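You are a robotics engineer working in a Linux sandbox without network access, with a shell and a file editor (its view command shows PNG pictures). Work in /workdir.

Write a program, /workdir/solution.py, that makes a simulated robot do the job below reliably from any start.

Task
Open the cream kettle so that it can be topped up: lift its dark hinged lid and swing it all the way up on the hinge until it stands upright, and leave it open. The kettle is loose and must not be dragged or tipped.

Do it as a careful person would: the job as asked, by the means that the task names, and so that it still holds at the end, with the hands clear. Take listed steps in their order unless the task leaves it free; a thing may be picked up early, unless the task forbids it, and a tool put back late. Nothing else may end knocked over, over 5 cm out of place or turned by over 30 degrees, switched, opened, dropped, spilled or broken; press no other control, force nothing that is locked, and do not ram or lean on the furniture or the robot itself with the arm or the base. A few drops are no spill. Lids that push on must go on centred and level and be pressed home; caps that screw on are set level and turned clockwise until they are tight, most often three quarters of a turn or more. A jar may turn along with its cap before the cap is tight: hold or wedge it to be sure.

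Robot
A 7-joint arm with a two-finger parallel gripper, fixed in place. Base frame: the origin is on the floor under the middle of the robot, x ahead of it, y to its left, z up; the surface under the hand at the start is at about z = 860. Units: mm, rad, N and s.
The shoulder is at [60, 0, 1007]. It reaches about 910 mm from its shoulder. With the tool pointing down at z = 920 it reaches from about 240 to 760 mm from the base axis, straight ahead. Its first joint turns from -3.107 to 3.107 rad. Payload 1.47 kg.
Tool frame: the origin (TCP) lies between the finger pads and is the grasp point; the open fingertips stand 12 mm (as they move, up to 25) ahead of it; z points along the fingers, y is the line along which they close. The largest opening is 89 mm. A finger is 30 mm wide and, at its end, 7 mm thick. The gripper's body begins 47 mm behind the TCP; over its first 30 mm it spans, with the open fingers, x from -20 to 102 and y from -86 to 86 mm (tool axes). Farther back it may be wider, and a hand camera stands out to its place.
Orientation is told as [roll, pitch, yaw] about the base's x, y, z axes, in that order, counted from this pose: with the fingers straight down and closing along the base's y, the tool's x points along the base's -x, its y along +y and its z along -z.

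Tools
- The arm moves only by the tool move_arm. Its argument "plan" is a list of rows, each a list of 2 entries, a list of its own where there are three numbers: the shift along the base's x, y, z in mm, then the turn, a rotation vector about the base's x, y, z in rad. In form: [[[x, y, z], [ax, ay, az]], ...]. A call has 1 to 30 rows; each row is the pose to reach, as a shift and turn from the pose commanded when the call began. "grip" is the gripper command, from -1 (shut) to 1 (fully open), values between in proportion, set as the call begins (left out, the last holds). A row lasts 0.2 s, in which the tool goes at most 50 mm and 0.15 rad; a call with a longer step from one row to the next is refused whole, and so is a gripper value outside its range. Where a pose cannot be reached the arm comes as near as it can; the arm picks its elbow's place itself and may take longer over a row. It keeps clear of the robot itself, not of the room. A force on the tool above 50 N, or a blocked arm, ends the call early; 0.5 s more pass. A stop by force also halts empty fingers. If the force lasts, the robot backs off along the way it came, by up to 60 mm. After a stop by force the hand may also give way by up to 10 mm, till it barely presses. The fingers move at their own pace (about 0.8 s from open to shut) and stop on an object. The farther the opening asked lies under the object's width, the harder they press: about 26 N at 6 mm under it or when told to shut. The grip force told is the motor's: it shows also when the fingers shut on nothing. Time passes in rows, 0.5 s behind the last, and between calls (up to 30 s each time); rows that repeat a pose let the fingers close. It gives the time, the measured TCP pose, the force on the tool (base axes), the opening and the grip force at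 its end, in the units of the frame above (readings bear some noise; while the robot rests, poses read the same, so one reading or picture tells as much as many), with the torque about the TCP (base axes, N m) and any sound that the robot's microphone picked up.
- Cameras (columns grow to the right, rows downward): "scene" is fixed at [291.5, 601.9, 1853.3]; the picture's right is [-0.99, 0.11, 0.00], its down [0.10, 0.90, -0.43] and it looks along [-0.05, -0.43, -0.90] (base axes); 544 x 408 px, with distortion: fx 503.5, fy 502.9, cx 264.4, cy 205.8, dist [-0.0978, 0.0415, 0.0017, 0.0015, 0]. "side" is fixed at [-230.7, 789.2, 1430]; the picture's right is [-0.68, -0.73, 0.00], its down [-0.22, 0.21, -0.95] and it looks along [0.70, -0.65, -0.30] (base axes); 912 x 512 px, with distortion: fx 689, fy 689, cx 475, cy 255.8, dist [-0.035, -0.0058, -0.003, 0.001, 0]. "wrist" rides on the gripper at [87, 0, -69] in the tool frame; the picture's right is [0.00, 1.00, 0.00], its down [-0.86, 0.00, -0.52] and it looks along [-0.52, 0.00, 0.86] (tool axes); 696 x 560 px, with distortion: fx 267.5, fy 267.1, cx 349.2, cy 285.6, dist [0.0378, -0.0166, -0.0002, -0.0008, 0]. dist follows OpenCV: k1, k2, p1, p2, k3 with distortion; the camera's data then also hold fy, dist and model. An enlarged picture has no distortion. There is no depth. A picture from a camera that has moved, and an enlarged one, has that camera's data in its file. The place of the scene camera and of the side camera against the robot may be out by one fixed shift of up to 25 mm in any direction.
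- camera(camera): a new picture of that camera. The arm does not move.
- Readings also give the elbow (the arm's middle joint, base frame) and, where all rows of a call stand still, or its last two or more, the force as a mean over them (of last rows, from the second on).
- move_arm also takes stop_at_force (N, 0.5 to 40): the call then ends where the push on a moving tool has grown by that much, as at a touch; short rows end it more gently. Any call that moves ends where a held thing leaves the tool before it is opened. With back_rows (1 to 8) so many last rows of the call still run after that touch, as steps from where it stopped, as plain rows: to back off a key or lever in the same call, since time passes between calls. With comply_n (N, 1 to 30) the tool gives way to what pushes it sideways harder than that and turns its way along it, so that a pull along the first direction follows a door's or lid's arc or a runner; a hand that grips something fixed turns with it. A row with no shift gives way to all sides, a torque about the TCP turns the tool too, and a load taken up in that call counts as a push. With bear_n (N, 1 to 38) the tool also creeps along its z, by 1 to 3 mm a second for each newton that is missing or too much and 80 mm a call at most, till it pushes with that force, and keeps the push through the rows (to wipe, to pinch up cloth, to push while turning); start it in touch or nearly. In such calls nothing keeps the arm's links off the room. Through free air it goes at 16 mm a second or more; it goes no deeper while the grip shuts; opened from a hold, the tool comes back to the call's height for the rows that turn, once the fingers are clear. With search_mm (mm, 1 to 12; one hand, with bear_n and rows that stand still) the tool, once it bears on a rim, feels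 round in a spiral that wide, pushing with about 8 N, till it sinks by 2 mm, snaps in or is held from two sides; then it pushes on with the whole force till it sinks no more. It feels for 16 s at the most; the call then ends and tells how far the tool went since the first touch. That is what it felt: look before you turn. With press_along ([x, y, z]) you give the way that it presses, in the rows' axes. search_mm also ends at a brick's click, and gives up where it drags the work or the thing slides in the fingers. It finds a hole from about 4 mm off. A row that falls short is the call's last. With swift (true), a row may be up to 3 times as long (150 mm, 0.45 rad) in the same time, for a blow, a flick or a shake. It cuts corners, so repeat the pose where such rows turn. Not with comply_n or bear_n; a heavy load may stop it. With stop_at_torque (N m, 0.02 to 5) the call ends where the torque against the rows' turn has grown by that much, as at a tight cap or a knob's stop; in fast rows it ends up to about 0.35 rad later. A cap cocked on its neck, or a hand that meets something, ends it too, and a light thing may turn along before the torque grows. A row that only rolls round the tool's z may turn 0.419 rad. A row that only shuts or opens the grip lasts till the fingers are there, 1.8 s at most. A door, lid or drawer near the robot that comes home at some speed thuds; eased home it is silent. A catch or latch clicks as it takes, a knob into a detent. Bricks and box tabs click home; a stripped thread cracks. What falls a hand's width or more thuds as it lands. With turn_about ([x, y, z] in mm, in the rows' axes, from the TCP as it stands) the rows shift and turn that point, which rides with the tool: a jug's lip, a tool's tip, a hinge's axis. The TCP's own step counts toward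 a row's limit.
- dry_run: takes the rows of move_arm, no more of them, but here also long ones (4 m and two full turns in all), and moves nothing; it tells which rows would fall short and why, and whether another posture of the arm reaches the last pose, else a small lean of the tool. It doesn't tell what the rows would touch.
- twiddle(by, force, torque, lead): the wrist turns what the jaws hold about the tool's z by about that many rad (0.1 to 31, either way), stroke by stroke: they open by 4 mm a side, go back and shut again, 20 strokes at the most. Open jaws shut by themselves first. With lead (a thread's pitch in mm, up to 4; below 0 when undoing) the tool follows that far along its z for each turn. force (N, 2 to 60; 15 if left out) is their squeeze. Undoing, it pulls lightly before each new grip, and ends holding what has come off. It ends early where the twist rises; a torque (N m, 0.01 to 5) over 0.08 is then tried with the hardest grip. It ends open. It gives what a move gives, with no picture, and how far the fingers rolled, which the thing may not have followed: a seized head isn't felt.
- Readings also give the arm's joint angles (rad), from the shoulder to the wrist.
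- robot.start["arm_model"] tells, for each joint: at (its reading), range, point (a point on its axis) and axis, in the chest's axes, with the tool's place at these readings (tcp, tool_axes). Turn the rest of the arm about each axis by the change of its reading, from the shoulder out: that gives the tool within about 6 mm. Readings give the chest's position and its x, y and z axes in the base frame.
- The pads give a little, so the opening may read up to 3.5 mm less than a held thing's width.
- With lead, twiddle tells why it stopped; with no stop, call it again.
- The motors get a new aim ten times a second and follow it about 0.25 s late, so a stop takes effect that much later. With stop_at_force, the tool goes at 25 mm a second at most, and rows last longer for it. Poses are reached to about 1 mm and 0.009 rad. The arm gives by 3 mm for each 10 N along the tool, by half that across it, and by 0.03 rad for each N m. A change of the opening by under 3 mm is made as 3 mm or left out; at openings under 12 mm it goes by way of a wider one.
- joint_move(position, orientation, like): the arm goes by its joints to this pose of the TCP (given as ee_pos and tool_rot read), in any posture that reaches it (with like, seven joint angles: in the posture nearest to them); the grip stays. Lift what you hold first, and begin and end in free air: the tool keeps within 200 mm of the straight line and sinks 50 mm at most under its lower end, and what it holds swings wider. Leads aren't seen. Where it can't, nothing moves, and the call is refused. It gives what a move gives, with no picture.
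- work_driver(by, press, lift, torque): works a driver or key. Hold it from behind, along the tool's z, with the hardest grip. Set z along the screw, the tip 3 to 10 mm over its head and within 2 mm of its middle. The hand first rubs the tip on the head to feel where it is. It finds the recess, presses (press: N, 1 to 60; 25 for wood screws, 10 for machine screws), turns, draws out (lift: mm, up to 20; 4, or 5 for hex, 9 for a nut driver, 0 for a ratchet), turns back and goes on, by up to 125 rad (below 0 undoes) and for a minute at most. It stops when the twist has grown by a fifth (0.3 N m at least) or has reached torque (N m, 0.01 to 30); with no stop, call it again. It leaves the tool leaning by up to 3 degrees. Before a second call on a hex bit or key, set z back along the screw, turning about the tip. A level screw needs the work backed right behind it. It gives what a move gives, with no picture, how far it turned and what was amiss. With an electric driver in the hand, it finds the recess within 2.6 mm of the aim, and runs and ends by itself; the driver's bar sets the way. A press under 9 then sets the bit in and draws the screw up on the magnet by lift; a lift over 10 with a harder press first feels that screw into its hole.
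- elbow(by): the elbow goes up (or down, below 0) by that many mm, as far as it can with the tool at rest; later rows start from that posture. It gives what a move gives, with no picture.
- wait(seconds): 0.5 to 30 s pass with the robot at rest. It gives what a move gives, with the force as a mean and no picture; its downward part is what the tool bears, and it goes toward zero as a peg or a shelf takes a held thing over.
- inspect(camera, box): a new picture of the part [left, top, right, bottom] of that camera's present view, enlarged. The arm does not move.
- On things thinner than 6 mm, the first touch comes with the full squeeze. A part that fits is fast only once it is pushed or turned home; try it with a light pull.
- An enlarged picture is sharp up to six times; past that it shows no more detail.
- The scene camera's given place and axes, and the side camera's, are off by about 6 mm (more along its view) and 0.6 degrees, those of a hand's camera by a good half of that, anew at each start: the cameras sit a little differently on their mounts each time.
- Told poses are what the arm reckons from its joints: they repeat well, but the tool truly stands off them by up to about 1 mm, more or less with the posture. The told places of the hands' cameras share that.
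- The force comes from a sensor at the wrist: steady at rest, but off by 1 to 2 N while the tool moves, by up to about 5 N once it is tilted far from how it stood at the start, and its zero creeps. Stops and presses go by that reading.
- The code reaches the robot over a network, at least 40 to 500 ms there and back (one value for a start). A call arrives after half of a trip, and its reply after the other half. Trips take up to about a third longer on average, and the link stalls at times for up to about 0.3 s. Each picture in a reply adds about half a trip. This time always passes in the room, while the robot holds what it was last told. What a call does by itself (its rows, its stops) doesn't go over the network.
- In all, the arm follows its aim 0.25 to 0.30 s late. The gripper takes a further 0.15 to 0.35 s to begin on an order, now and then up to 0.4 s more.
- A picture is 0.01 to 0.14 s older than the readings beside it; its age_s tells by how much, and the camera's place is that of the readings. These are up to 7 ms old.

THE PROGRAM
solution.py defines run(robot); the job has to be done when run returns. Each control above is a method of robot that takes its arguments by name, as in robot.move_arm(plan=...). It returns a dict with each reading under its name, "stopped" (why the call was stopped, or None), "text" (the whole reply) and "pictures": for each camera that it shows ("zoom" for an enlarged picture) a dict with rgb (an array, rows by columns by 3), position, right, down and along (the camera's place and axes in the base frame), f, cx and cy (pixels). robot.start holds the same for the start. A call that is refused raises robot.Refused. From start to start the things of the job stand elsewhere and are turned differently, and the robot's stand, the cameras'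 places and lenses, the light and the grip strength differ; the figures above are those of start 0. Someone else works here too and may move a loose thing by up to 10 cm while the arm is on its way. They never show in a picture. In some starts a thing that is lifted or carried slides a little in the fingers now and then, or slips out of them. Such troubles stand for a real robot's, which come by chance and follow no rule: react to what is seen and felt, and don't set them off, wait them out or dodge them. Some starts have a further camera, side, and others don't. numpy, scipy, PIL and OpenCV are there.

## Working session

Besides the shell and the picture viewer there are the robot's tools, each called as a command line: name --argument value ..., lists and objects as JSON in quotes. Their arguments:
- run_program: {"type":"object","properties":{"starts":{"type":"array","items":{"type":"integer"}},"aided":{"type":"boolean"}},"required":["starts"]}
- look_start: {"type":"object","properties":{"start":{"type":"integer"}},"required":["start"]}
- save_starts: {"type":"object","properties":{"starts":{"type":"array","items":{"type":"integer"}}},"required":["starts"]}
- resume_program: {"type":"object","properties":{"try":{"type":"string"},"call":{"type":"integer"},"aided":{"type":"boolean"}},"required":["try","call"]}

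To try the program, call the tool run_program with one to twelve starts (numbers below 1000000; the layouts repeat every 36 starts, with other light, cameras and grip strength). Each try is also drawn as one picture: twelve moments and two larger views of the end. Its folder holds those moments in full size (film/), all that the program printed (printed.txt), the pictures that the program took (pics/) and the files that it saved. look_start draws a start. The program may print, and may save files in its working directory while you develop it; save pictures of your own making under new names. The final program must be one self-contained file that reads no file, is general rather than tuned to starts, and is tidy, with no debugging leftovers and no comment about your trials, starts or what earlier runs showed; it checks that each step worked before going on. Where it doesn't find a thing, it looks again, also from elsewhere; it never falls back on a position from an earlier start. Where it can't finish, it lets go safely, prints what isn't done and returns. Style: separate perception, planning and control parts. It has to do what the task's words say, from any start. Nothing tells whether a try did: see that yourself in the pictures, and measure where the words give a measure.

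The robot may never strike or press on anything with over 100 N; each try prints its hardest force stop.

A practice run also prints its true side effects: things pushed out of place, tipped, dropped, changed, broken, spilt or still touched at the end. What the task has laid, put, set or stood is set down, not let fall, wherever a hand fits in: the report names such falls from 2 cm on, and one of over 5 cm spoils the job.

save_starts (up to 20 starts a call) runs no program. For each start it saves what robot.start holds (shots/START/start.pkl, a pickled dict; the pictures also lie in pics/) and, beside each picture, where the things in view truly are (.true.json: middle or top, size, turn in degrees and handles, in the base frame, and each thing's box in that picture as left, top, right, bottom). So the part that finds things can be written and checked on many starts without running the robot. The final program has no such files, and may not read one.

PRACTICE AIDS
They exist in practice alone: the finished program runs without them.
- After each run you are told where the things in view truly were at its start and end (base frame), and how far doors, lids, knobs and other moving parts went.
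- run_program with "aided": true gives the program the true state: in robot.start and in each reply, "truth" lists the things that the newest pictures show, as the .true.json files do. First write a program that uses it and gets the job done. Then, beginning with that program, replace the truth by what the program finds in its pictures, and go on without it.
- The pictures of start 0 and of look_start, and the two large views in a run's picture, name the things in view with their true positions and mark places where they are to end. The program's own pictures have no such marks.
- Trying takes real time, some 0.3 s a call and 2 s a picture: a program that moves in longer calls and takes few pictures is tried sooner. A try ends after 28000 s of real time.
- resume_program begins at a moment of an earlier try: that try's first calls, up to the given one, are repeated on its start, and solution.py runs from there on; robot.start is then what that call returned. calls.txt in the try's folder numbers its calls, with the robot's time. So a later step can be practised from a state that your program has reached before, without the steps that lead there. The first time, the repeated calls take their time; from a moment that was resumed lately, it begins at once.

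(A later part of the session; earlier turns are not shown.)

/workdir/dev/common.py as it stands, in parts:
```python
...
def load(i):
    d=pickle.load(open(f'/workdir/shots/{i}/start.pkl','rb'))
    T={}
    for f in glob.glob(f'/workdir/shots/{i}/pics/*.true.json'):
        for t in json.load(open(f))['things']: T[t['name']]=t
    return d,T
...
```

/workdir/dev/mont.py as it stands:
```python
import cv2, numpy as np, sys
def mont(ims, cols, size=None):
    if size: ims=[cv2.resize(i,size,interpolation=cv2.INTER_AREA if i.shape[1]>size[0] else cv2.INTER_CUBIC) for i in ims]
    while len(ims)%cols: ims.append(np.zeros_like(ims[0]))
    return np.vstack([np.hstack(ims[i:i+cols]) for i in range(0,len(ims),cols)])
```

View /workdir/dev/m0.png

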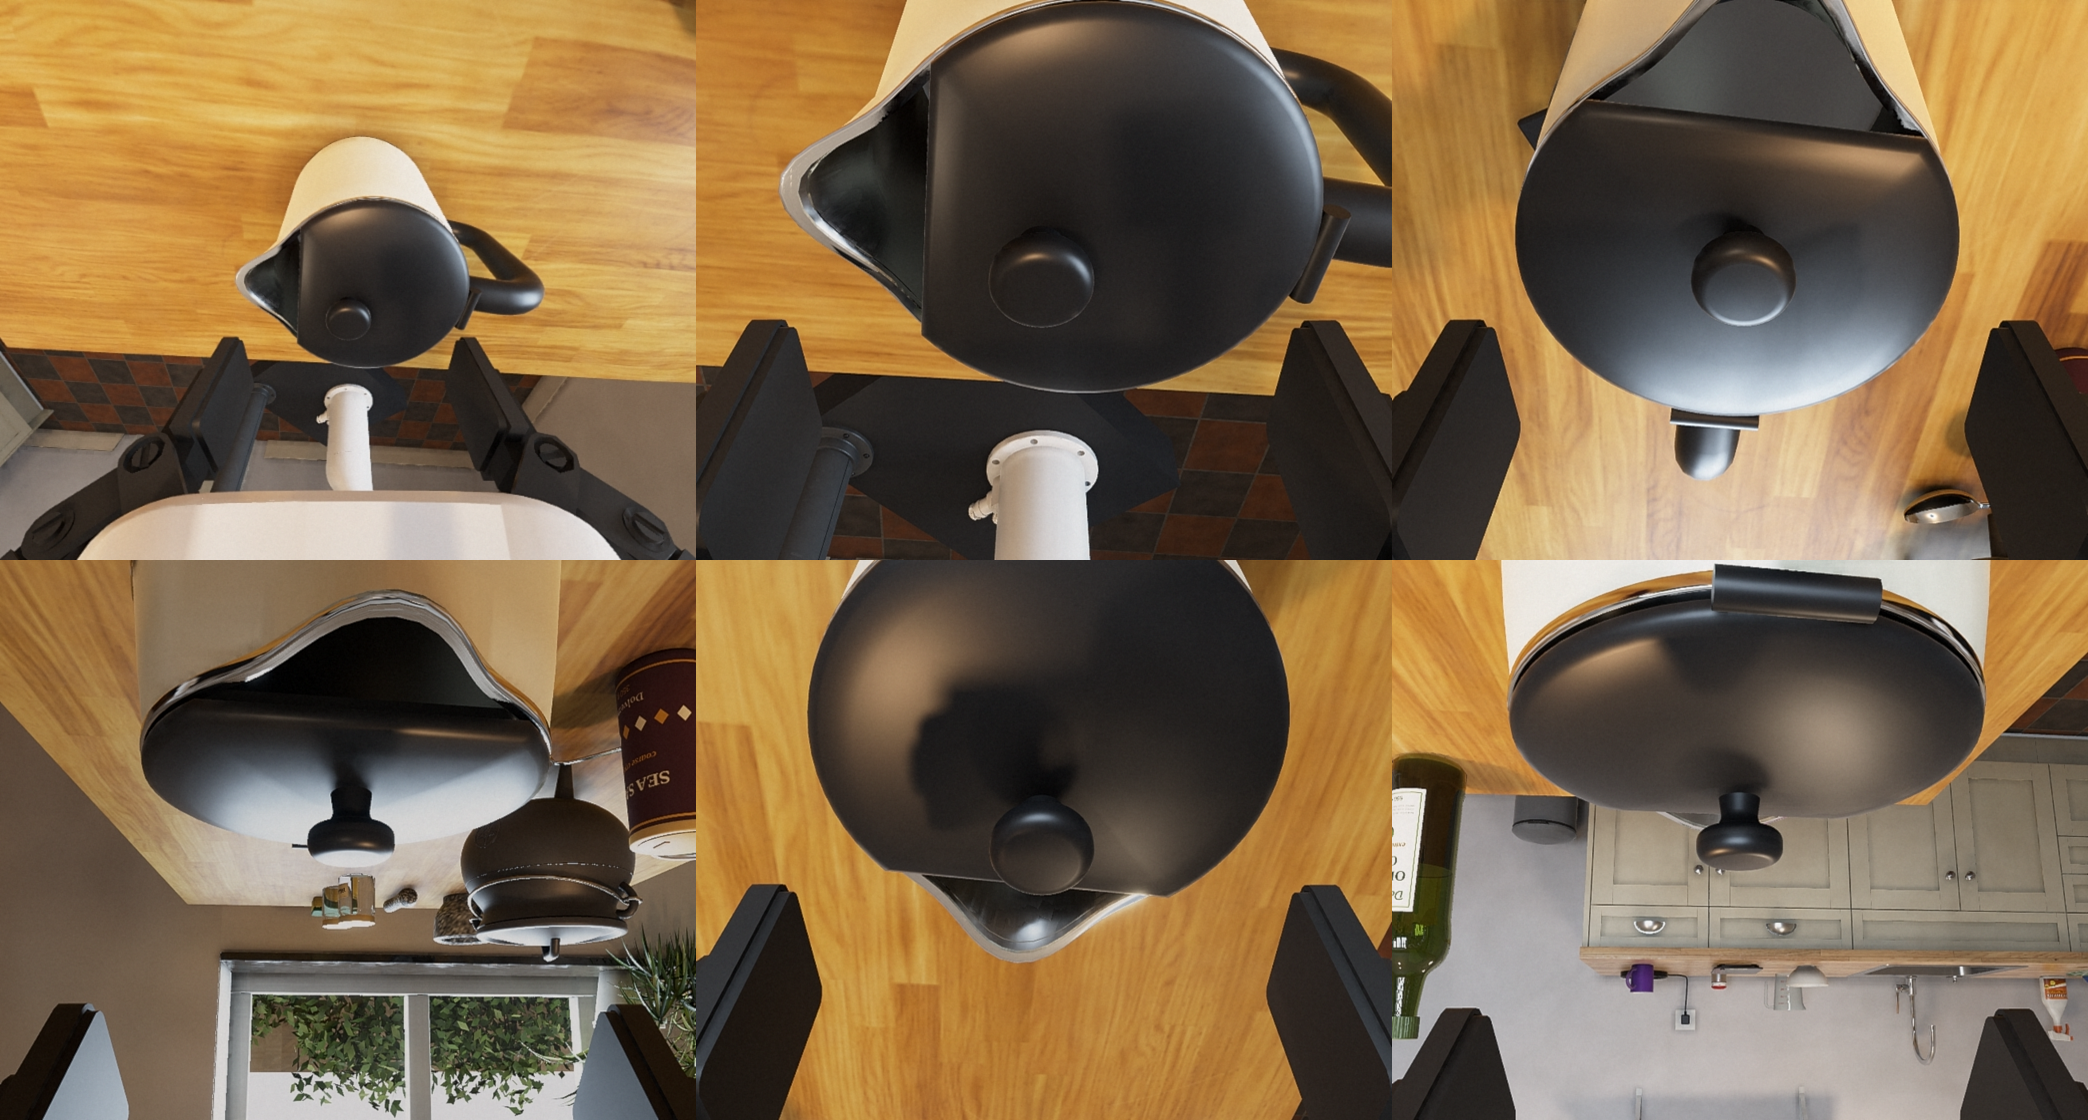

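View /workdir/runs/003_start0/pics/001_zoom.png

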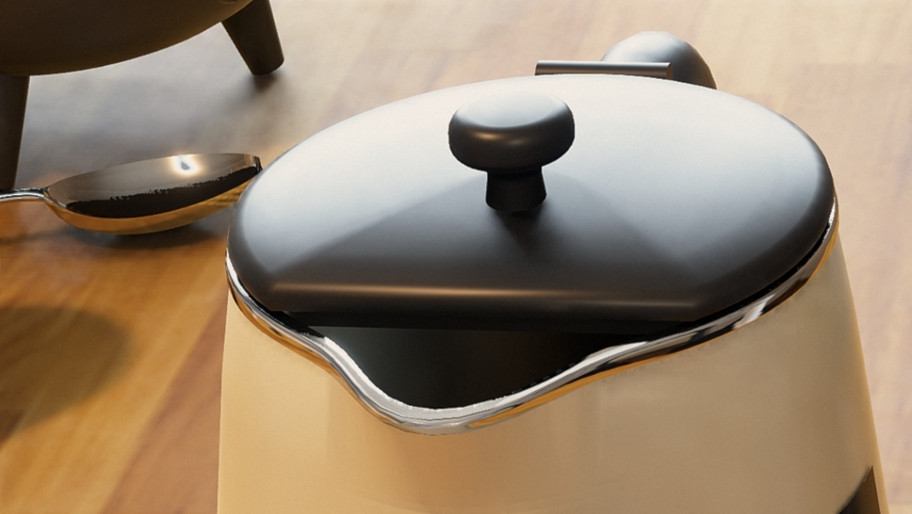

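```bash
cd /workdir; cat > solution.py <<'E'
import numpy as np, pickle
from scipy.spatial.transform import Rotation as Rot
R0=np.diag([-1.,1,-1])
def rpy(R): return Rot.from_matrix(R@R0.T).as_euler('xyz').tolist()
def rv(v): return Rot.from_rotvec(v).as_matrix()
def run(robot):
    T={t['name']:t for t in robot.start['truth']}
    k=np.array(T['kettle lid']['handles'][0]);p=np.array(T['kettle lid']['pivot']);a=np.array(T['kettle lid']['axis']);a/=np.linalg.norm(a)
    log=[]
    u=np.cross([0,0,1],a)
    print(u,k-p)
    st={}
    def show(tag,r):
        f=np.array(r['force']);m=np.array(r['moment'])
        tr={t['name']:t for t in r.get('truth',[])}
        print(tag,r['time'],r['stopped'],'err',np.round(np.array(r['ee_pos'])-st['p'],1),'F uaz',np.round([f@u,f@a,f[2]],1),'M',np.round([m@u,m@a,m[2]],2),r['grip_width'],r['finger_force'],tr.get('kettle lid',{}).get('now'),tr.get('kettle',{}).get('centre'),tr.get('kettle',{}).get('tilt'),[ (x,r[x]) for x in r if 'sound' in x or 'hear' in x])
    def go(poses,tag='',**kw):
        plan=[[(P-st['p']).tolist(),Rot.from_matrix(R@st['R'].T).as_rotvec().tolist()] for P,R in poses]
        r=robot.move_arm(plan=plan,**kw); st['p'],st['R']=poses[-1]; show(tag,r); return r
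    z=np.array([0,0,-1.]); R=np.column_stack([u,np.cross(z,u),z])
    P=k+[0,0,25-9]
    st['p'],st['R']=P+[0,0,60],R
    r=robot.joint_move(position=st['p'].tolist(),orientation=rpy(R)); show('jm',r)
    go([(P+[0,0,30],R)]*3,'pre',grip=0.0)
    go([(P+[0,0,15],R),(P,R),(P,R),(P,R)],'down')
    log.append(robot.camera(camera='wrist'))
    go([(P,R)]*3,'close',grip=-1)
    log.append(robot.camera(camera='wrist'));show('cam',log[-1])
    def arc(d):
        Q=rv(a*np.radians(d)); return p+Q@(P-p),Q@R
    last=0
    for d in [1,2,3,5,8,12,20,30,40]:
        go([arc(x) for x in np.linspace(last,d,4)[1:]]+[arc(d)]*2,f'arc{d}'); last=d
    log.append(robot.camera(camera='side'));show('cam',log[-1])
    r=go([arc(last)]*3,'open',grip=0);print(r['text'])
    robot.wait(seconds=3)
    log.append(robot.camera(camera='side'));show('cam',log[-1])
    now=[t for t in log[-1]['truth'] if t['name']=='kettle lid'][0]['now']
    if now>35:
        go([arc(last)]*3,'close',grip=-1)
        for d in [50,60,70,75,78,80,82,83,84,85]:
            go([arc(x) for x in np.linspace(last,d,4)[1:]]+[arc(d)]*2,f'arc{d}'); last=d
        log.append(robot.camera(camera='side'));show('cam',log[-1])
        r=go([arc(last)]*3,'open',grip=0);print(r['text'])
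        Pq,Rq=arc(last)
        go([(Pq-Rq[:,2]*s,Rq) for s in (20,40,60)],'back')
        robot.wait(seconds=5)
        log.append(robot.camera(camera='side'));show('cam',log[-1])
        log.append(robot.camera(camera='wrist'));show('cam',log[-1])
    pickle.dump(log,open('log.pkl','wb'))
E
```

```text
(no output)
```

run_program --starts '[0]' --aided true

```text
start 0: the program crashed; ended at 9 s after 6 calls; force stops 0; side effects: kettle lid is still touched; picture: runs/004_start0/film.png
truly, at the start (base frame, mm): kettle lid middle [414.0, 407.0, 1059.0], turned to -0.0 degrees (shut 0.0, open 82.0); kettle middle [433.0, 386.0, 958.0], turned -46.0 degrees
truly, at the end (base frame, mm): kettle lid middle [414.0, 407.0, 1059.0], turned to 0.0 degrees (shut 0.0, open 82.0); kettle middle [433.0, 386.0, 958.0], turned -46.0 degrees; kettle switch middle [380.0, 302.0, 882.0], turned to 0.0 degrees (shut 0.0, open 14.0); salt drum lid middle [765.0, 432.0, 996.0], turned -57.0 degrees; salt drum middle [765.0, 432.0, 928.0], turned -57.0 degrees
truly, parts that move: kettle lid turns from 0 (shut) to 82 (open) degrees: -0 at the start, -0 to -0 on the way, 0 at the end; kettle switch turns from 0 (shut) to 14 (open) degrees: -0 at the start, -0 to -0 on the way, 0 at the end
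[-0.6869158   0.72673701  0.        ] [-51.  54.  23.]
jm 1.5 None err [ 0.5 -0.6 -0.9] F uaz [-0.2  0.1 -0.4] M [0. 0. 0.] 88.7 0.0 -0.0 [433.0, 386.0, 958.0] 0 []
pre 3.5 None err [-0.6  0.3  0. ] F uaz [ 0.2  0.1 -0.1] M [ 0.02 -0.04 -0.01] 44.5 0.1 -0.0 [433.0, 386.0, 958.0] 0 []
down 5.2 None err [ 0.1 -0.5  0. ] F uaz [0.4 0.1 0.1] M [ 0.03 -0.06  0.  ] 44.5 0.1 -0.0 [433.0, 386.0, 958.0] 0 []
close 7.9 None err [ 0.2 -0.3  0.1] F uaz [0.5 0.2 0.1] M [-0.24 -0.06  0.  ] 23.5 25.9 0.0 [433.0, 386.0, 958.0] 0 []
Traceback (most recent call last):
  File "solution.py", line 28, in run
    log.append(robot.camera(camera='wrist'));show('cam',log[-1])
                                             ~~~~^^^^^^^^^^^^^^^
  File "solution.py", line 14, in show
    f=np.array(r['force']);m=np.array(r['moment'])
               ~^^^^^^^^^
KeyError: 'force'
```

```bash
cd /workdir; python3 - <<'E'
s=open('solution.py').read()
s=s.replace("        f=np.array(r['force'])","        if 'force' not in r: print(tag,[(t['name'],t['centre'],t.get('now')) for t in r['truth'][:2]]); return\n        f=np.array(r['force'])")
open('solution.py','w').write(s)
E
```

```text
(no output)
```

run_program --starts '[0]' --aided true

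```text
start 0: the program ran to its end; ended at 32 s after 19 calls; force stops 0; side effects: none; picture: runs/005_start0/film.png
truly, at the start (base frame, mm): kettle lid middle [414.0, 407.0, 1059.0], turned to -0.0 degrees (shut 0.0, open 82.0); kettle middle [433.0, 386.0, 958.0], turned -46.0 degrees
truly, at the end (base frame, mm): kettle lid middle [414.0, 407.0, 1062.0], turned to 2.9 degrees (shut 0.0, open 82.0); kettle middle [433.0, 386.0, 958.0], turned -47.0 degrees; kettle switch middle [379.0, 302.0, 882.0], turned to 0.0 degrees (shut 0.0, open 14.0); salt drum lid middle [765.0, 432.0, 996.0], turned -57.0 degrees; salt drum middle [765.0, 432.0, 928.0], turned -57.0 degrees
truly, parts that move: kettle lid turns from 0 (shut) to 82 (open) degrees: -0 at the start, -0 to 40.2 on the way, 2.9 at the end; kettle switch turns from 0 (shut) to 14 (open) degrees: -0 at the start, -0 to -0 on the way, 0 at the end
[-0.6869158   0.72673701  0.        ] [-51.  54.  23.]
jm 1.5 None err [ 0.5 -0.6 -0.9] F uaz [-0.2  0.1 -0.4] M [0. 0. 0.] 88.7 0.0 -0.0 [433.0, 386.0, 958.0] 0 []
pre 3.5 None err [-0.6  0.3  0. ] F uaz [ 0.2  0.1 -0.1] M [ 0.02 -0.04 -0.01] 44.5 0.1 -0.0 [433.0, 386.0, 958.0] 0 []
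down 5.2 None err [ 0.1 -0.5  0. ] F uaz [0.4 0.1 0.1] M [ 0.03 -0.06  0.  ] 44.5 0.1 -0.0 [433.0, 386.0, 958.0] 0 []
close 7.9 None err [ 0.2 -0.3  0.1] F uaz [0.5 0.2 0.1] M [-0.24 -0.06  0.  ] 23.5 25.9 0.0 [433.0, 386.0, 958.0] 0 []
cam [('kettle lid', [414.0, 407.0, 1059.0], 0.0), ('kettle', [433.0, 386.0, 958.0], None)]
arc1 10.3 None err [-0.2  0.  -1.2] F uaz [ 0.1  0.6 -2.1] M [ 0.22 -0.06  0.03] 23.5 26.0 0.1 [433.0, 386.0, 958.0] 0 []
arc2 12.2 None err [ 0.2 -0.5  1.1] F uaz [-2.2 -2.1 -0.1] M [-0.21 -0.06 -0.01] 23.5 25.9 2.9 [433.0, 386.0, 958.0] 0 []
arc3 14.1 None err [ 0.  -0.2 -0.1] F uaz [-0.3  0.6  0. ] M [ 0.2  -0.08  0.03] 23.5 25.6 2.9 [433.0, 386.0, 958.0] 0 []
arc5 16.0 None err [-0.  -0.1 -0.2] F uaz [-1.1  0.4 -1.8] M [-0.2   0.01 -0.02] 23.5 25.5 4.9 [433.0, 386.0, 958.0] 0 []
arc8 17.9 None err [ 0.2 -0.1 -0.1] F uaz [-1.1 -1.  -1.9] M [-0.2  -0.07 -0.07] 23.5 26.0 8.1 [433.0, 386.0, 958.0] 0 []
arc12 19.8 None err [-0.1 -0.  -0.1] F uaz [ 0.7 -0.   0. ] M [ 0.22 -0.06  0.05] 23.5 25.9 11.9 [433.0, 386.0, 958.0] 0 []
arc20 21.7 None err [ 0.1 -0.3  0.3] F uaz [-0.2 -1.4 -0.8] M [ 0.05 -0.04 -0.02] 23.5 25.9 20.4 [433.0, 386.0, 958.0] 0 []
arc30 23.6 None err [-0.   0.  -0.1] F uaz [ 0.4  0.6 -0.5] M [ 0.05 -0.07  0.22] 23.5 25.5 30.3 [433.0, 386.0, 958.0] 0 []
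arc40 25.5 None err [-0.4  0.4 -0.3] F uaz [ 1.2  1.  -0.3] M [-0.09 -0.08  0.19] 23.5 25.9 40.2 [433.0, 386.0, 958.0] 0 []
cam [('kettle lid', [423.0, 397.0, 1096.0], 40.2), ('kettle', [433.0, 386.0, 958.0], None)]
open 27.9 None err [-0.3  0.3 -0.2] F uaz [ 0.6 -0.2 -0.1] M [-0.02 -0.08 -0.04] 44.5 0.1 2.9 [433.0, 386.0, 958.0] 0 []
time: 27.9
ee_pos: [431.9, 387.5, 1136.4]
tool_rot: [0.002, 0.697, -0.812]
force: [-0.5, 0.3, -0.1]
mean force: [-0.64, 0.54, -0.02]
moment: [-0.05, -0.07, -0.04]
grip_width: 44.5
finger_force: 0.1
joint angles: [0.827, 0.304, -0.417, 1.321, 0.787, 1.759, -1.852]
elbow: [166.0, 83.8, 1272.1]
joints allow a turn about the tool's z of: [5.061, -1.222]
chest position: [0.2, 0.2, 1007.0]
chest axes: [[1.0, 0.0, 0.0], [0.0, 1.0, 0.0], [0.0, 0.0, 1.0]]
cam [('kettle lid', [414.0, 407.0, 1062.0], 2.9), ('kettle', [433.0, 386.0, 958.0], None)]
```

```bash
cd /workdir; python3 - <<'E'
s=open('solution.py').read()
i=s.index("    last=0\n")
s=s[:i]+'''    last=0
    for d in [5,40,60,70,75,78,80,81,82,83,84,85,86,82]:
        n=max(2,int(abs(d-last)/4)+1)
        go([arc(x) for x in np.linspace(last,d,n+1)[1:]]+[arc(d)]*3,f'arc{d}'); last=d
    log.append(robot.camera(camera='side'));show('cam',log[-1])
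    for d in [82,78,74,70,65,60,55]:
        if d!=82:
            go([arc(last)]*2,'close',grip=-1)
            go([arc(x) for x in np.linspace(last,d,4)[1:]]+[arc(d)]*2,f'arc{d}'); last=d
        r=go([arc(last)]*3,'open',grip=0)
        Pq,Rq=arc(last)
        if d==82:
            go([(Pq-Rq[:,2]*s,Rq) for s in (20,40,60)],'back')
            log.append(robot.camera(camera='side'));show('cam',log[-1])
            log.append(robot.camera(camera='wrist'));show('cam',log[-1])
            go([(Pq-Rq[:,2]*s,Rq) for s in (40,20,10,0)],'in')
        show('wait',robot.wait(seconds=10))
    pickle.dump(log,open('log.pkl','wb'))
'''
open('solution.py','w').write(s)
E
```

```text
(no output)
```

run_program --starts '[0,2]' --aided true

```text
start 0: the program ran to its end; ended at 157 s after 51 calls; force stops 0; side effects: none; picture: runs/006_start0/film.png
truly, at the start (base frame, mm): kettle lid middle [414.0, 407.0, 1059.0], turned to -0.0 degrees (shut 0.0, open 82.0); kettle middle [433.0, 386.0, 958.0], turned -46.0 degrees
truly, at the end (base frame, mm): kettle lid middle [415.0, 406.0, 1062.0], turned to 2.9 degrees (shut 0.0, open 82.0); kettle middle [433.0, 386.0, 958.0], turned -47.0 degrees; kettle switch middle [380.0, 302.0, 882.0], turned to 0.0 degrees (shut 0.0, open 14.0); salt drum lid middle [765.0, 432.0, 996.0], turned -57.0 degrees; salt drum middle [765.0, 432.0, 928.0], turned -57.0 degrees
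truly, parts that move: kettle lid turns from 0 (shut) to 82 (open) degrees: -0 at the start, -0 to 82 on the way, 2.9 at the end; kettle switch turns from 0 (shut) to 14 (open) degrees: -0 at the start, -0 to -0 on the way, 0 at the end; cauldron handle turns from 0 (shut) to 207 (open) degrees: -0 at the start, -0 to -0 on the way, -0 at the end
9] 44.9 0.1 81.9 [433.0, 386.0, 958.0] 0 []
close 74.7 None err [-0.1  0.3  0.3] F uaz [ 0.6 -0.4  0. ] M [-0.04 -0.06 -0.35] 23.5 26.0 81.9 [433.0, 386.0, 958.0] 0 []
arc74 76.6 None err [-0.2  0.   0.5] F uaz [ 0.4 -0.3  0.1] M [-0.07 -0.09 -0.22] 23.5 26.0 77.9 [433.0, 386.0, 958.0] 0 []
open 78.5 None err [-0.1  0.   0.5] F uaz [ 0.1 -0.4  0.1] M [-0.01 -0.11 -0.08] 44.5 0.1 80.6 [433.0, 386.0, 958.0] 0 []
wait 89.3 None err [-0.2  0.   0.5] F uaz [ 0.1 -0.4  0. ] M [-0.01 -0.09 -0.09] 44.5 0.0 80.6 [433.0, 386.0, 958.0] 0 []
close 91.2 None err [-0.1 -0.2  0.6] F uaz [-0.2  0.6  0.3] M [ 0.02 -0.09  0.17] 23.5 25.7 79.1 [433.0, 386.0, 958.0] 0 []
arc70 93.1 None err [-0.2 -0.1  0.7] F uaz [0.4 0.5 0.1] M [-0.09 -0.07 -0.2 ] 23.5 25.6 75.2 [433.0, 386.0, 958.0] 0 []
open 95.4 None err [-0.2 -0.1  0.7] F uaz [ 0.2 -0.2 -0.1] M [-0.03 -0.06 -0.06] 44.5 0.1 75.2 [433.0, 386.0, 958.0] 0 []
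wait 106.3 None err [-0.2 -0.   0.6] F uaz [ 0.1 -0.3  0. ] M [-0.03 -0.06 -0.07] 44.5 0.0 75.2 [433.0, 386.0, 958.0] 0 []
close 108.2 None err [-0.2 -0.   0.7] F uaz [-0.1 -0.1  0.1] M [-0.04 -0.08  0.09] 23.5 25.9 75.2 [433.0, 386.0, 958.0] 0 []
arc65 110.1 None err [-0.2  0.2  0.6] F uaz [ 0.8 -0.4  2.1] M [ 0.01 -0.01 -0.23] 23.5 26.0 70.0 [433.0, 386.0, 958.0] 0 []
open 112.2 None err [-0.   0.1  0.1] F uaz [ 0.3 -0.4  0. ] M [-0.03 -0.07 -0.08] 44.5 0.0 2.9 [433.0, 386.0, 958.0] 0 []
wait 123.0 None err [-0.1  0.1  0.1] F uaz [ 0.3 -0.2 -0.1] M [-0.02 -0.06 -0.06] 44.5 0.1 2.9 [433.0, 386.0, 958.0] 0 []
close 124.9 None err [-0.   0.1  0.1] F uaz [ 0.3 -0.3 -0.1] M [-0.02 -0.06 -0.06] 0.0 20.6 2.9 [433.0, 386.0, 958.0] 0 []
arc60 126.8 None err [ 0.3 -0.1 -0. ] F uaz [ 0.6 -0.3 -0.1] M [-0.04 -0.07 -0.07] 0.0 20.8 2.9 [433.0, 386.0, 958.0] 0 []
open 128.9 None err [ 0.2 -0.2 -0.3] F uaz [ 0.5 -0.2  0.2] M [-0.02 -0.11 -0.07] 43.9 0.0 2.9 [433.0, 386.0, 958.0] 0 []
wait 139.8 None err [ 0.3 -0.2 -0.3] F uaz [ 0.6 -0.2  0.1] M [-0.02 -0.11 -0.06] 43.9 0.1 2.9 [433.0, 386.0, 958.0] 0 []
close 141.6 None err [ 0.2 -0.1 -0.3] F uaz [ 0.6 -0.2  0.2] M [-0.02 -0.11 -0.06] 0.0 21.3 2.9 [433.0, 386.0, 958.0] 0 []
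arc55 143.5 None err [-0.2 -0.1  0.1] F uaz [ 0.4 -0.2 -0.1] M [-0.02 -0.06 -0.05] 0.0 21.3 2.9 [433.0, 386.0, 958.0] 0 []
open 145.6 None err [-0.2 -0.1 -0. ] F uaz [ 0.4 -0.2 -0.1] M [-0.03 -0.07 -0.06] 44.5 0.0 2.9 [433.0, 386.0, 958.0] 0 []
wait 156.5 None err [-0.2 -0.1 -0. ] F uaz [ 0.4 -0.2 -0.1] M [-0.02 -0.06 -0.06] 44.5 0.1 2.9 [433.0, 386.0, 958.0] 0 []

start 2: the program ran to its end; ended at 145 s after 51 calls; force stops 0; side effects: none; picture: runs/006_start2/film.png
truly, at the start (base frame, mm): kettle lid middle [300.0, 394.0, 1059.0], turned to -0.0 degrees (shut 0.0, open 82.0); kettle middle [326.0, 383.0, 958.0], turned -21.0 degrees; kettle switch middle [314.0, 285.0, 882.0], turned to -0.0 degrees (shut 0.0, open 14.0)
truly, at the end (base frame, mm): kettle lid middle [301.0, 393.0, 1062.0], turned to 2.9 degrees (shut 0.0, open 82.0); kettle middle [327.0, 383.0, 958.0], turned -21.0 degrees; kettle switch middle [315.0, 284.0, 882.0], turned to 0.0 degrees (shut 0.0, open 14.0)
truly, parts that move: kettle lid turns from 0 (shut) to 82 (open) degrees: -0 at the start, -0 to 82 on the way, 2.9 at the end; kettle switch turns from 0 (shut) to 14 (open) degrees: -0 at the start, -0 to -0 on the way, 0 at the end
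 -0.12] 44.3 0.0 81.9 [326.0, 383.0, 958.0] 0 []
close 67.3 None err [ 0.3  0.2 -0.1] F uaz [ 0.3 -0.4  0.2] M [ 0.02  0.08 -0.2 ] 23.8 27.5 81.8 [326.0, 383.0, 958.0] 0 []
arc74 69.0 None err [ 0.3 -0.1 -0.1] F uaz [-0.2 -0.2  0.6] M [ 0.08  0.07 -0.09] 23.8 27.7 77.8 [326.0, 383.0, 958.0] 0 []
open 70.7 None err [ 0.4 -0.1 -0.1] F uaz [-0.1 -0.5  0.2] M [-0.02  0.05 -0.14] 44.3 0.0 79.9 [326.0, 383.0, 958.0] 0 []
wait 81.3 None err [ 0.3 -0.1 -0.1] F uaz [-0.1 -0.4  0. ] M [-0.02  0.05 -0.13] 44.3 0.1 79.9 [326.0, 383.0, 958.0] 0 []
close 83.0 None err [ 0.4 -0.1 -0. ] F uaz [-0.5  0.5  0.3] M [0.02 0.03 0.13] 23.8 27.9 78.5 [326.0, 383.0, 958.0] 0 []
arc70 84.6 None err [ 0.1  0.  -0.1] F uaz [-0.6 -1.4  0.2] M [-0.03  0.04  0.11] 23.8 27.7 74.3 [327.0, 383.0, 958.0] 0 []
open 86.5 None err [ 0.1  0.  -0.1] F uaz [ 0.2 -0.2 -0.2] M [-0.02  0.08 -0.11] 44.3 0.0 74.3 [327.0, 383.0, 958.0] 0 []
wait 97.1 None err [ 0.1  0.  -0.1] F uaz [ 0.1 -0.  -0.1] M [-0.01  0.08 -0.08] 44.3 0.1 74.3 [327.0, 383.0, 958.0] 0 []
close 98.8 None err [ 0.1  0.  -0.1] F uaz [ 0.4 -0.1 -0.1] M [-0.1   0.08 -0.29] 23.8 28.5 74.2 [327.0, 383.0, 958.0] 0 []
arc65 100.4 None err [ 0.   0.2 -0.1] F uaz [ 0.5 -2.5 -0.1] M [ 0.05  0.07 -0.26] 23.8 27.9 69.2 [327.0, 383.0, 958.0] 0 []
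open 102.3 None err [-0.1  0.2 -0.2] F uaz [-0.  -0.3 -0.1] M [-0.02  0.07 -0.12] 44.3 0.2 2.9 [327.0, 383.0, 958.0] 0 []
wait 112.9 None err [-0.1  0.2 -0.1] F uaz [ 0.1 -0.3  0. ] M [-0.02  0.05 -0.11] 44.3 0.1 2.9 [327.0, 383.0, 958.0] 0 []
close 114.6 None err [-0.1  0.2 -0.1] F uaz [ 0.3 -0.4 -0.1] M [-0.03  0.06 -0.12] 0.0 17.3 2.9 [327.0, 383.0, 958.0] 0 []
arc60 116.2 None err [0.1 0.  0.2] F uaz [ 0.2 -0.1  0. ] M [-0.02  0.03 -0.08] 0.0 17.6 2.9 [327.0, 383.0, 958.0] 0 []
open 118.3 None err [ 0.3 -0.1  0.1] F uaz [ 0.2 -0.2 -0.1] M [-0.03  0.04 -0.08] 44.3 0.1 2.9 [327.0, 383.0, 958.0] 0 []
wait 128.9 None err [ 0.3 -0.1  0.2] F uaz [ 0.3 -0.2 -0.1] M [-0.03  0.03 -0.1 ] 44.3 0.0 2.9 [327.0, 383.0, 958.0] 0 []
close 130.8 None err [ 0.3 -0.1  0.1] F uaz [ 0.2 -0.2 -0.2] M [-0.02  0.06 -0.09] 0.0 22.9 2.9 [327.0, 383.0, 958.0] 0 []
arc55 132.4 None err [-0.2  0.1  0.1] F uaz [ 0.1 -0.3 -0.1] M [-0.04  0.05 -0.09] 0.0 22.9 2.9 [327.0, 383.0, 958.0] 0 []
open 134.5 None err [-0.2  0.1  0.1] F uaz [-0.  -0.3  0.1] M [-0.05  0.03 -0.11] 44.3 0.1 2.9 [327.0, 383.0, 958.0] 0 []
wait 145.1 None err [-0.2  0.1  0.1] F uaz [-0.1 -0.3 -0.1] M [-0.04  0.08 -0.1 ] 44.3 0.2 2.9 [327.0, 383.0, 958.0] 0 []
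```

```bash
cd /workdir; sed -n 4,32p runs/006_start0/printed.txt | cut -c1-150; sed -n 4,24p runs/006_start2/printed.txt| cut -c1-150; ls runs/006_start0/pics/*.png; cd dev; python3 -c "
from mont import *
import pickle
L=pickle.load(open('../runs/006_start0/log.pkl','rb'))
ims=[list(r['pictures'].values())[0]['rgb'][:,:,::-1] for r in L]
ims=[i if i.shape[1]<900 else i[150:512,150:600] for i in ims]
cv2.imwrite('m0.png',mont(ims[1:],2,(696,560)))
"
```

```text
down 6.8 None err [-0.3 -0.1  0.1] F uaz [ 0.2 -0.1  0.2] M [-0.01 -0.01 -0.01] 43.9 0.1 -0.0 [433.0, 386.0, 958.0] 0 []
close 9.2 None err [-0.2 -0.1  0.2] F uaz [0.5 1.  0.2] M [ 0.22 -0.03  0.  ] 23.5 25.9 0.0 [433.0, 386.0, 958.0] 0 []
cam [('kettle lid', [414.0, 407.0, 1059.0], 0.0), ('kettle', [433.0, 386.0, 958.0], None)]
arc5 11.7 None err [-0.2  0.2  0.1] F uaz [ 0.7 -1.6 -0.4] M [ 0.28 -0.09  0.02] 23.5 26.0 5.1 [433.0, 386.0, 958.0] 0 []
arc40 15.0 None err [0.1 0.  0.3] F uaz [ 0.8 -0.2 -0.6] M [-0.24 -0.09 -0.21] 23.5 25.7 40.5 [433.0, 386.0, 958.0] 0 []
arc60 17.7 None err [ 0.3  0.1 -0. ] F uaz [ 0.6 -1.5  0.2] M [ 0.04 -0.09  0.22] 23.5 25.7 60.4 [433.0, 386.0, 958.0] 0 []
arc70 19.8 None err [ 0.2  0.2 -0. ] F uaz [ 0.6 -1.1  0.5] M [-0.02 -0.08  0.  ] 23.5 26.0 70.4 [433.0, 386.0, 958.0] 0 []
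arc75 21.6 None err [ 0.2  0.2 -0. ] F uaz [-0.2 -0.2 -0.1] M [ 0.08 -0.1  -0.28] 23.5 26.2 75.5 [433.0, 386.0, 958.0] 0 []
arc78 23.5 None err [ 0.1  0.1 -0.1] F uaz [ 0.3 -0.2 -0.5] M [-0.03 -0.06 -0.35] 23.5 26.2 78.5 [433.0, 386.0, 958.0] 0 []
arc80 25.4 None err [ 0.3  0.1 -0. ] F uaz [ 0.8  0.3 -1.2] M [-0.03 -0.08 -0.22] 23.5 25.7 80.7 [433.0, 386.0, 958.0] 0 []
arc81 27.3 None err [-0.   0.3 -0.3] F uaz [-0.2 -0.6 -0.3] M [ 0.05 -0.14 -0.18] 23.5 25.7 81.5 [433.0, 386.0, 958.0] 0 []
arc82 29.2 None err [-0.4  0.8 -0.1] F uaz [ 1.2  0.2 -1. ] M [-0.   -0.08  0.16] 23.5 26.2 82.0 [433.0, 386.0, 958.0] 0 []
arc83 31.1 None err [-1.3  1.5  0. ] F uaz [ 3.   0.3 -0.9] M [-0.   -0.11 -0.11] 23.5 25.5 82.0 [433.0, 386.0, 958.0] 0 []
arc84 33.0 None err [-0.9  1.1  0.2] F uaz [ 3.2 -0.3 -0.4] M [ 0.03 -0.08 -0.06] 23.5 26.2 82.0 [434.0, 385.0, 958.0] 0 []
arc85 34.9 None err [-0.6  0.9  0.5] F uaz [ 2.9 -0.3  1.3] M [ 0.03 -0.06 -0.07] 23.5 25.8 82.0 [434.0, 385.0, 958.0] 1 []
arc86 36.8 None err [-1.1  1.5  0.7] F uaz [ 3.1 -0.4  1.9] M [ 0.05 -0.06 -0.08] 23.5 26.3 82.0 [434.0, 385.0, 959.0] 1 []
arc82 38.7 None err [-0.   0.5 -0.3] F uaz [ 1.3 -0.   0.7] M [-0.04 -0.08  0.15] 23.5 25.4 82.0 [433.0, 386.0, 958.0] 0 []
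cam [('kettle lid', [449.0, 370.0, 1116.0], 82.0), ('kettle', [433.0, 386.0, 958.0], None)]
open 41.1 None err [-0.   0.5 -0.3] F uaz [ 0.3 -0.5  0.1] M [-0.02 -0.08 -0.11] 44.9 0.1 82.0 [433.0, 386.0, 958.0] 0 []
back 42.6 None err [-0.5  0.1  0.3] F uaz [ 0.2 -0.2 -0.1] M [-0.02 -0.06 -0.08] 44.5 0.1 82.0 [433.0, 386.0, 958.0] 0 []
cam [('kettle lid', [449.0, 370.0, 1116.0], 82.0), ('kettle', [433.0, 386.0, 958.0], None)]
cam [('kettle lid', [449.0, 370.0, 1116.0], 82.0), ('kettle', [433.0, 386.0, 958.0], None)]
in 45.4 None err [-0.4  0.1 -0.5] F uaz [ 0.4 -0.3  0. ] M [-0.03 -0.07 -0.08] 44.9 0.0 82.0 [433.0, 386.0, 958.0] 0 []
wait 56.3 None err [-0.3  0.1 -0.5] F uaz [ 0.4 -0.3 -0.1] M [-0.02 -0.06 -0.09] 44.9 0.2 82.0 [433.0, 386.0, 958.0] 0 []
close 58.2 None err [-0.1  0.3 -0.4] F uaz [-0.   1.2  0.2] M [-0.04 -0.06  0.14] 23.5 25.2 81.9 [433.0, 386.0, 958.0] 0 []
arc78 60.0 None err [-0.2  0.2 -0.6] F uaz [ 0.8 -0.9 -3.6] M [-0.04 -0.08  0.08] 23.5 25.6 77.8 [433.0, 386.0, 958.0] 0 []
open 61.9 None err [-0.1  0.3  0.2] F uaz [ 0.3 -0.4 -0.1] M [-0.02 -0.06 -0.09] 44.9 0.2 81.9 [433.0, 386.0, 958.0] 0 []
wait 72.8 None err [-0.1  0.3  0.3] F uaz [ 0.3 -0.4  0. ] M [-0.03 -0.07 -0.09] 44.9 0.1 81.9 [433.0, 386.0, 958.0] 0 []
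close 74.7 None err [-0.1  0.3  0.3] F uaz [ 0.6 -0.4  0. ] M [-0.04 -0.06 -0.35] 23.5 26.0 81.9 [433.0, 386.0, 958.0] 0 []
down 5.9 None err [-0.1  0.4  0.1] F uaz [ 0.1 -0.   0.1] M [ 0.   -0.02  0.01] 43.9 0.0 -0.0 [326.0, 383.0, 958.0] 0 []
close 8.0 None err [-0.1  0.4  0.2] F uaz [-0.1  0.7  0. ] M [-0.25  0.01  0.01] 23.8 27.6 0.0 [326.0, 383.0, 958.0] 0 []
cam [('kettle lid', [300.0, 394.0, 1059.0], 0.0), ('kettle', [326.0, 383.0, 958.0], None)]
arc5 9.8 None err [-0.4  0.3 -0.1] F uaz [ 1.  -2.1  0.1] M [ 0.24 -0.05  0.07] 23.8 27.9 4.8 [326.0, 384.0, 958.0] 0 []
arc40 12.9 None err [-0.1  0.5  0.9] F uaz [1.8 1.  0.5] M [-0.03  0.1  -0.11] 23.8 27.5 39.8 [326.0, 384.0, 958.0] 0 []
arc60 15.4 None err [0.5 0.2 0.5] F uaz [1.5 0.8 2.4] M [-0.12  0.1  -0.27] 23.8 27.7 60.0 [326.0, 384.0, 958.0] 0 []
arc70 17.3 None err [0.2 0.5 0.7] F uaz [1.3 1.3 2.8] M [-0.06  0.11 -0.27] 23.8 27.9 69.5 [326.0, 384.0, 958.0] 0 []
arc75 18.9 None err [0.4 0.3 0.4] F uaz [0.5 2.8 3.8] M [0.09 0.1  0.01] 23.8 28.1 74.7 [326.0, 383.0, 958.0] 0 []
arc78 20.6 None err [0.1 0.7 0.7] F uaz [0.4 2.2 2.5] M [-0.14  0.15 -0.26] 23.8 28.3 77.3 [326.0, 383.0, 958.0] 0 []
arc80 22.3 None err [0.5 0.5 0.7] F uaz [-0.2  1.2  3.6] M [ 0.06  0.13 -0.34] 23.8 27.9 79.7 [326.0, 383.0, 958.0] 0 []
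arc81 23.9 None err [0.3 0.5 0.8] F uaz [-0.4  1.1  3.3] M [-0.    0.13  0.07] 23.8 27.6 80.6 [326.0, 383.0, 958.0] 0 []
arc82 25.6 None err [0.9 0.4 0.5] F uaz [-0.6  1.3  4.4] M [0.04 0.1  0.03] 23.8 28.4 82.0 [326.0, 383.0, 958.0] 0 []
arc83 27.2 None err [-0.4  0.8  0.6] F uaz [2.9 0.8 3. ] M [-0.19  0.13 -0.31] 23.8 28.2 82.0 [326.0, 383.0, 958.0] 0 []
arc84 28.9 None err [-0.9  0.6  0.9] F uaz [2.7 1.1 3.6] M [ 0.07  0.09 -0.22] 23.8 27.5 82.0 [326.0, 383.0, 958.0] 0 []
arc85 30.5 None err [-1.5  0.5  1.2] F uaz [3.1 1.3 3.2] M [ 0.01  0.11 -0.23] 23.8 28.2 82.0 [327.0, 383.0, 958.0] 0 []
arc86 32.2 None err [-1.5  0.8  1.3] F uaz [ 3.2 -0.4  3. ] M [ 0.02  0.1  -0.14] 23.8 27.9 82.0 [327.0, 383.0, 958.0] 1 []
arc82 33.9 None err [0.5 0.2 0.5] F uaz [0.6 2.9 2.9] M [ 0.07  0.19 -0.35] 23.8 27.8 81.6 [326.0, 383.0, 958.0] 0 []
cam [('kettle lid', [346.0, 376.0, 1116.0], 81.6), ('kettle', [326.0, 383.0, 958.0], None)]
open 36.3 None err [ 0.8 -0.   0.5] F uaz [ 0.4 -0.4 -0.3] M [-0.    0.1  -0.13] 44.3 0.1 81.9 [326.0, 383.0, 958.0] 0 []
back 37.6 None err [-0.2  0.3  0.7] F uaz [ 0.3 -0.3  0.1] M [-0.01  0.06 -0.14] 44.3 0.0 81.9 [326.0, 383.0, 958.0] 0 []
cam [('kettle lid', [347.0, 376.0, 1116.0], 81.9), ('kettle', [326.0, 383.0, 958.0], None)]
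runs/006_start0/pics/000_scene.png
runs/006_start0/pics/000_side.png
runs/006_start0/pics/000_wrist.png
runs/006_start0/pics/005_wrist.png
runs/006_start0/pics/007_wrist.png
runs/006_start0/pics/027_side.png
runs/006_start0/pics/031_side.png
runs/006_start0/pics/032_wrist.png
```

View /workdir/dev/m0.png

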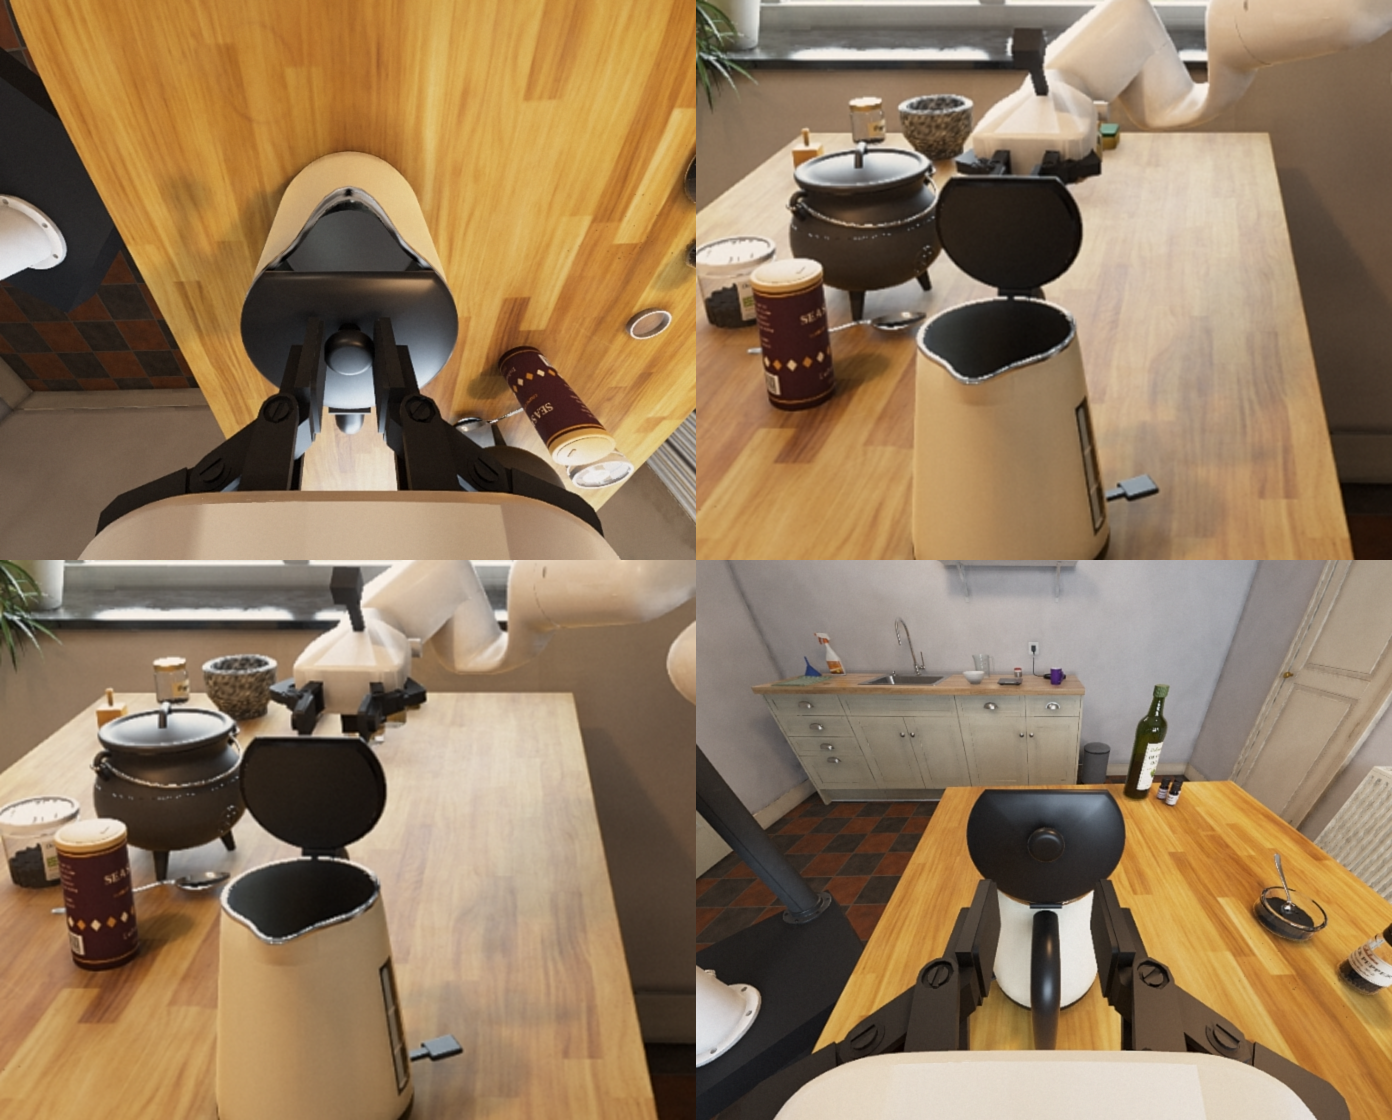

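```bash
cd /workdir; cat > solution.py <<'E'
import numpy as np, pickle
from scipy.spatial.transform import Rotation as Rot
R0=np.diag([-1.,1,-1])
def rpy(R): return Rot.from_matrix(R@R0.T).as_euler('xyz').tolist()
def rv(v): return Rot.from_rotvec(v).as_matrix()
def run(robot):
    T={t['name']:t for t in robot.start['truth']}
    k=np.array(T['kettle lid']['handles'][0]);p=np.array(T['kettle lid']['pivot'])
    c=np.array(T['kettle']['centre'])
    log=[robot.start]
    def proj(c,P):
        d=P-c['position']; z=d@c['along']; return c['cx']+c['f']*(d@c['right'])/z, c['cy']+c['f']*(d@c['down'])/z, c['f']/z
    def zoom(cam,pic,P,rad):
        u,v,s=proj(pic,P); h,w=pic['rgb'].shape[:2]
        try: return robot.inspect(camera=cam,box=[int(max(0,u-rad*s)),int(max(0,v-rad*s)),int(min(w,u+rad*s)),int(min(h,v+rad*s))])
        except robot.Refused as e: print(e)
    for cam in ['side']:
        log.append(zoom(cam,robot.start['pictures'][cam],c+[0,0,15],150))
    b=np.arctan2(k[1],k[0]-60)
    for az,tilt,roll,dist,aim in [(0,0,0,90,k),(0,0,90,90,k),(0,0,160,90,k),(0,0,-90,90,k),(0,0,-160,90,k),(90,30,0,110,k),(90,55,0,160,k),(130,45,0,140,k),(-130,45,0,140,k),(-90,55,0,160,k),(-90,30,0,110,k),(-90,35,180,130,k),(90,35,180,130,k)]:
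        R=rv([0,0,b+np.radians(az)])@rv([0,np.radians(tilt),0])@R0@rv([0,0,np.radians(roll+(180 if tilt==0 else 0))])
        pos=aim-R[:,2]*dist
        try:
            robot.joint_move(position=pos.tolist(),orientation=rpy(R))
            w=robot.wait(seconds=1)
            r=robot.camera(camera='wrist'); r.update({x:w[x] for x in ['ee_pos','tool_rot','grip_width']}); log.append(r)
        except robot.Refused as e: print('refused',az,tilt,roll,e)
    pickle.dump(log,open('log.pkl','wb'))
E
```

```text
(no output)
```

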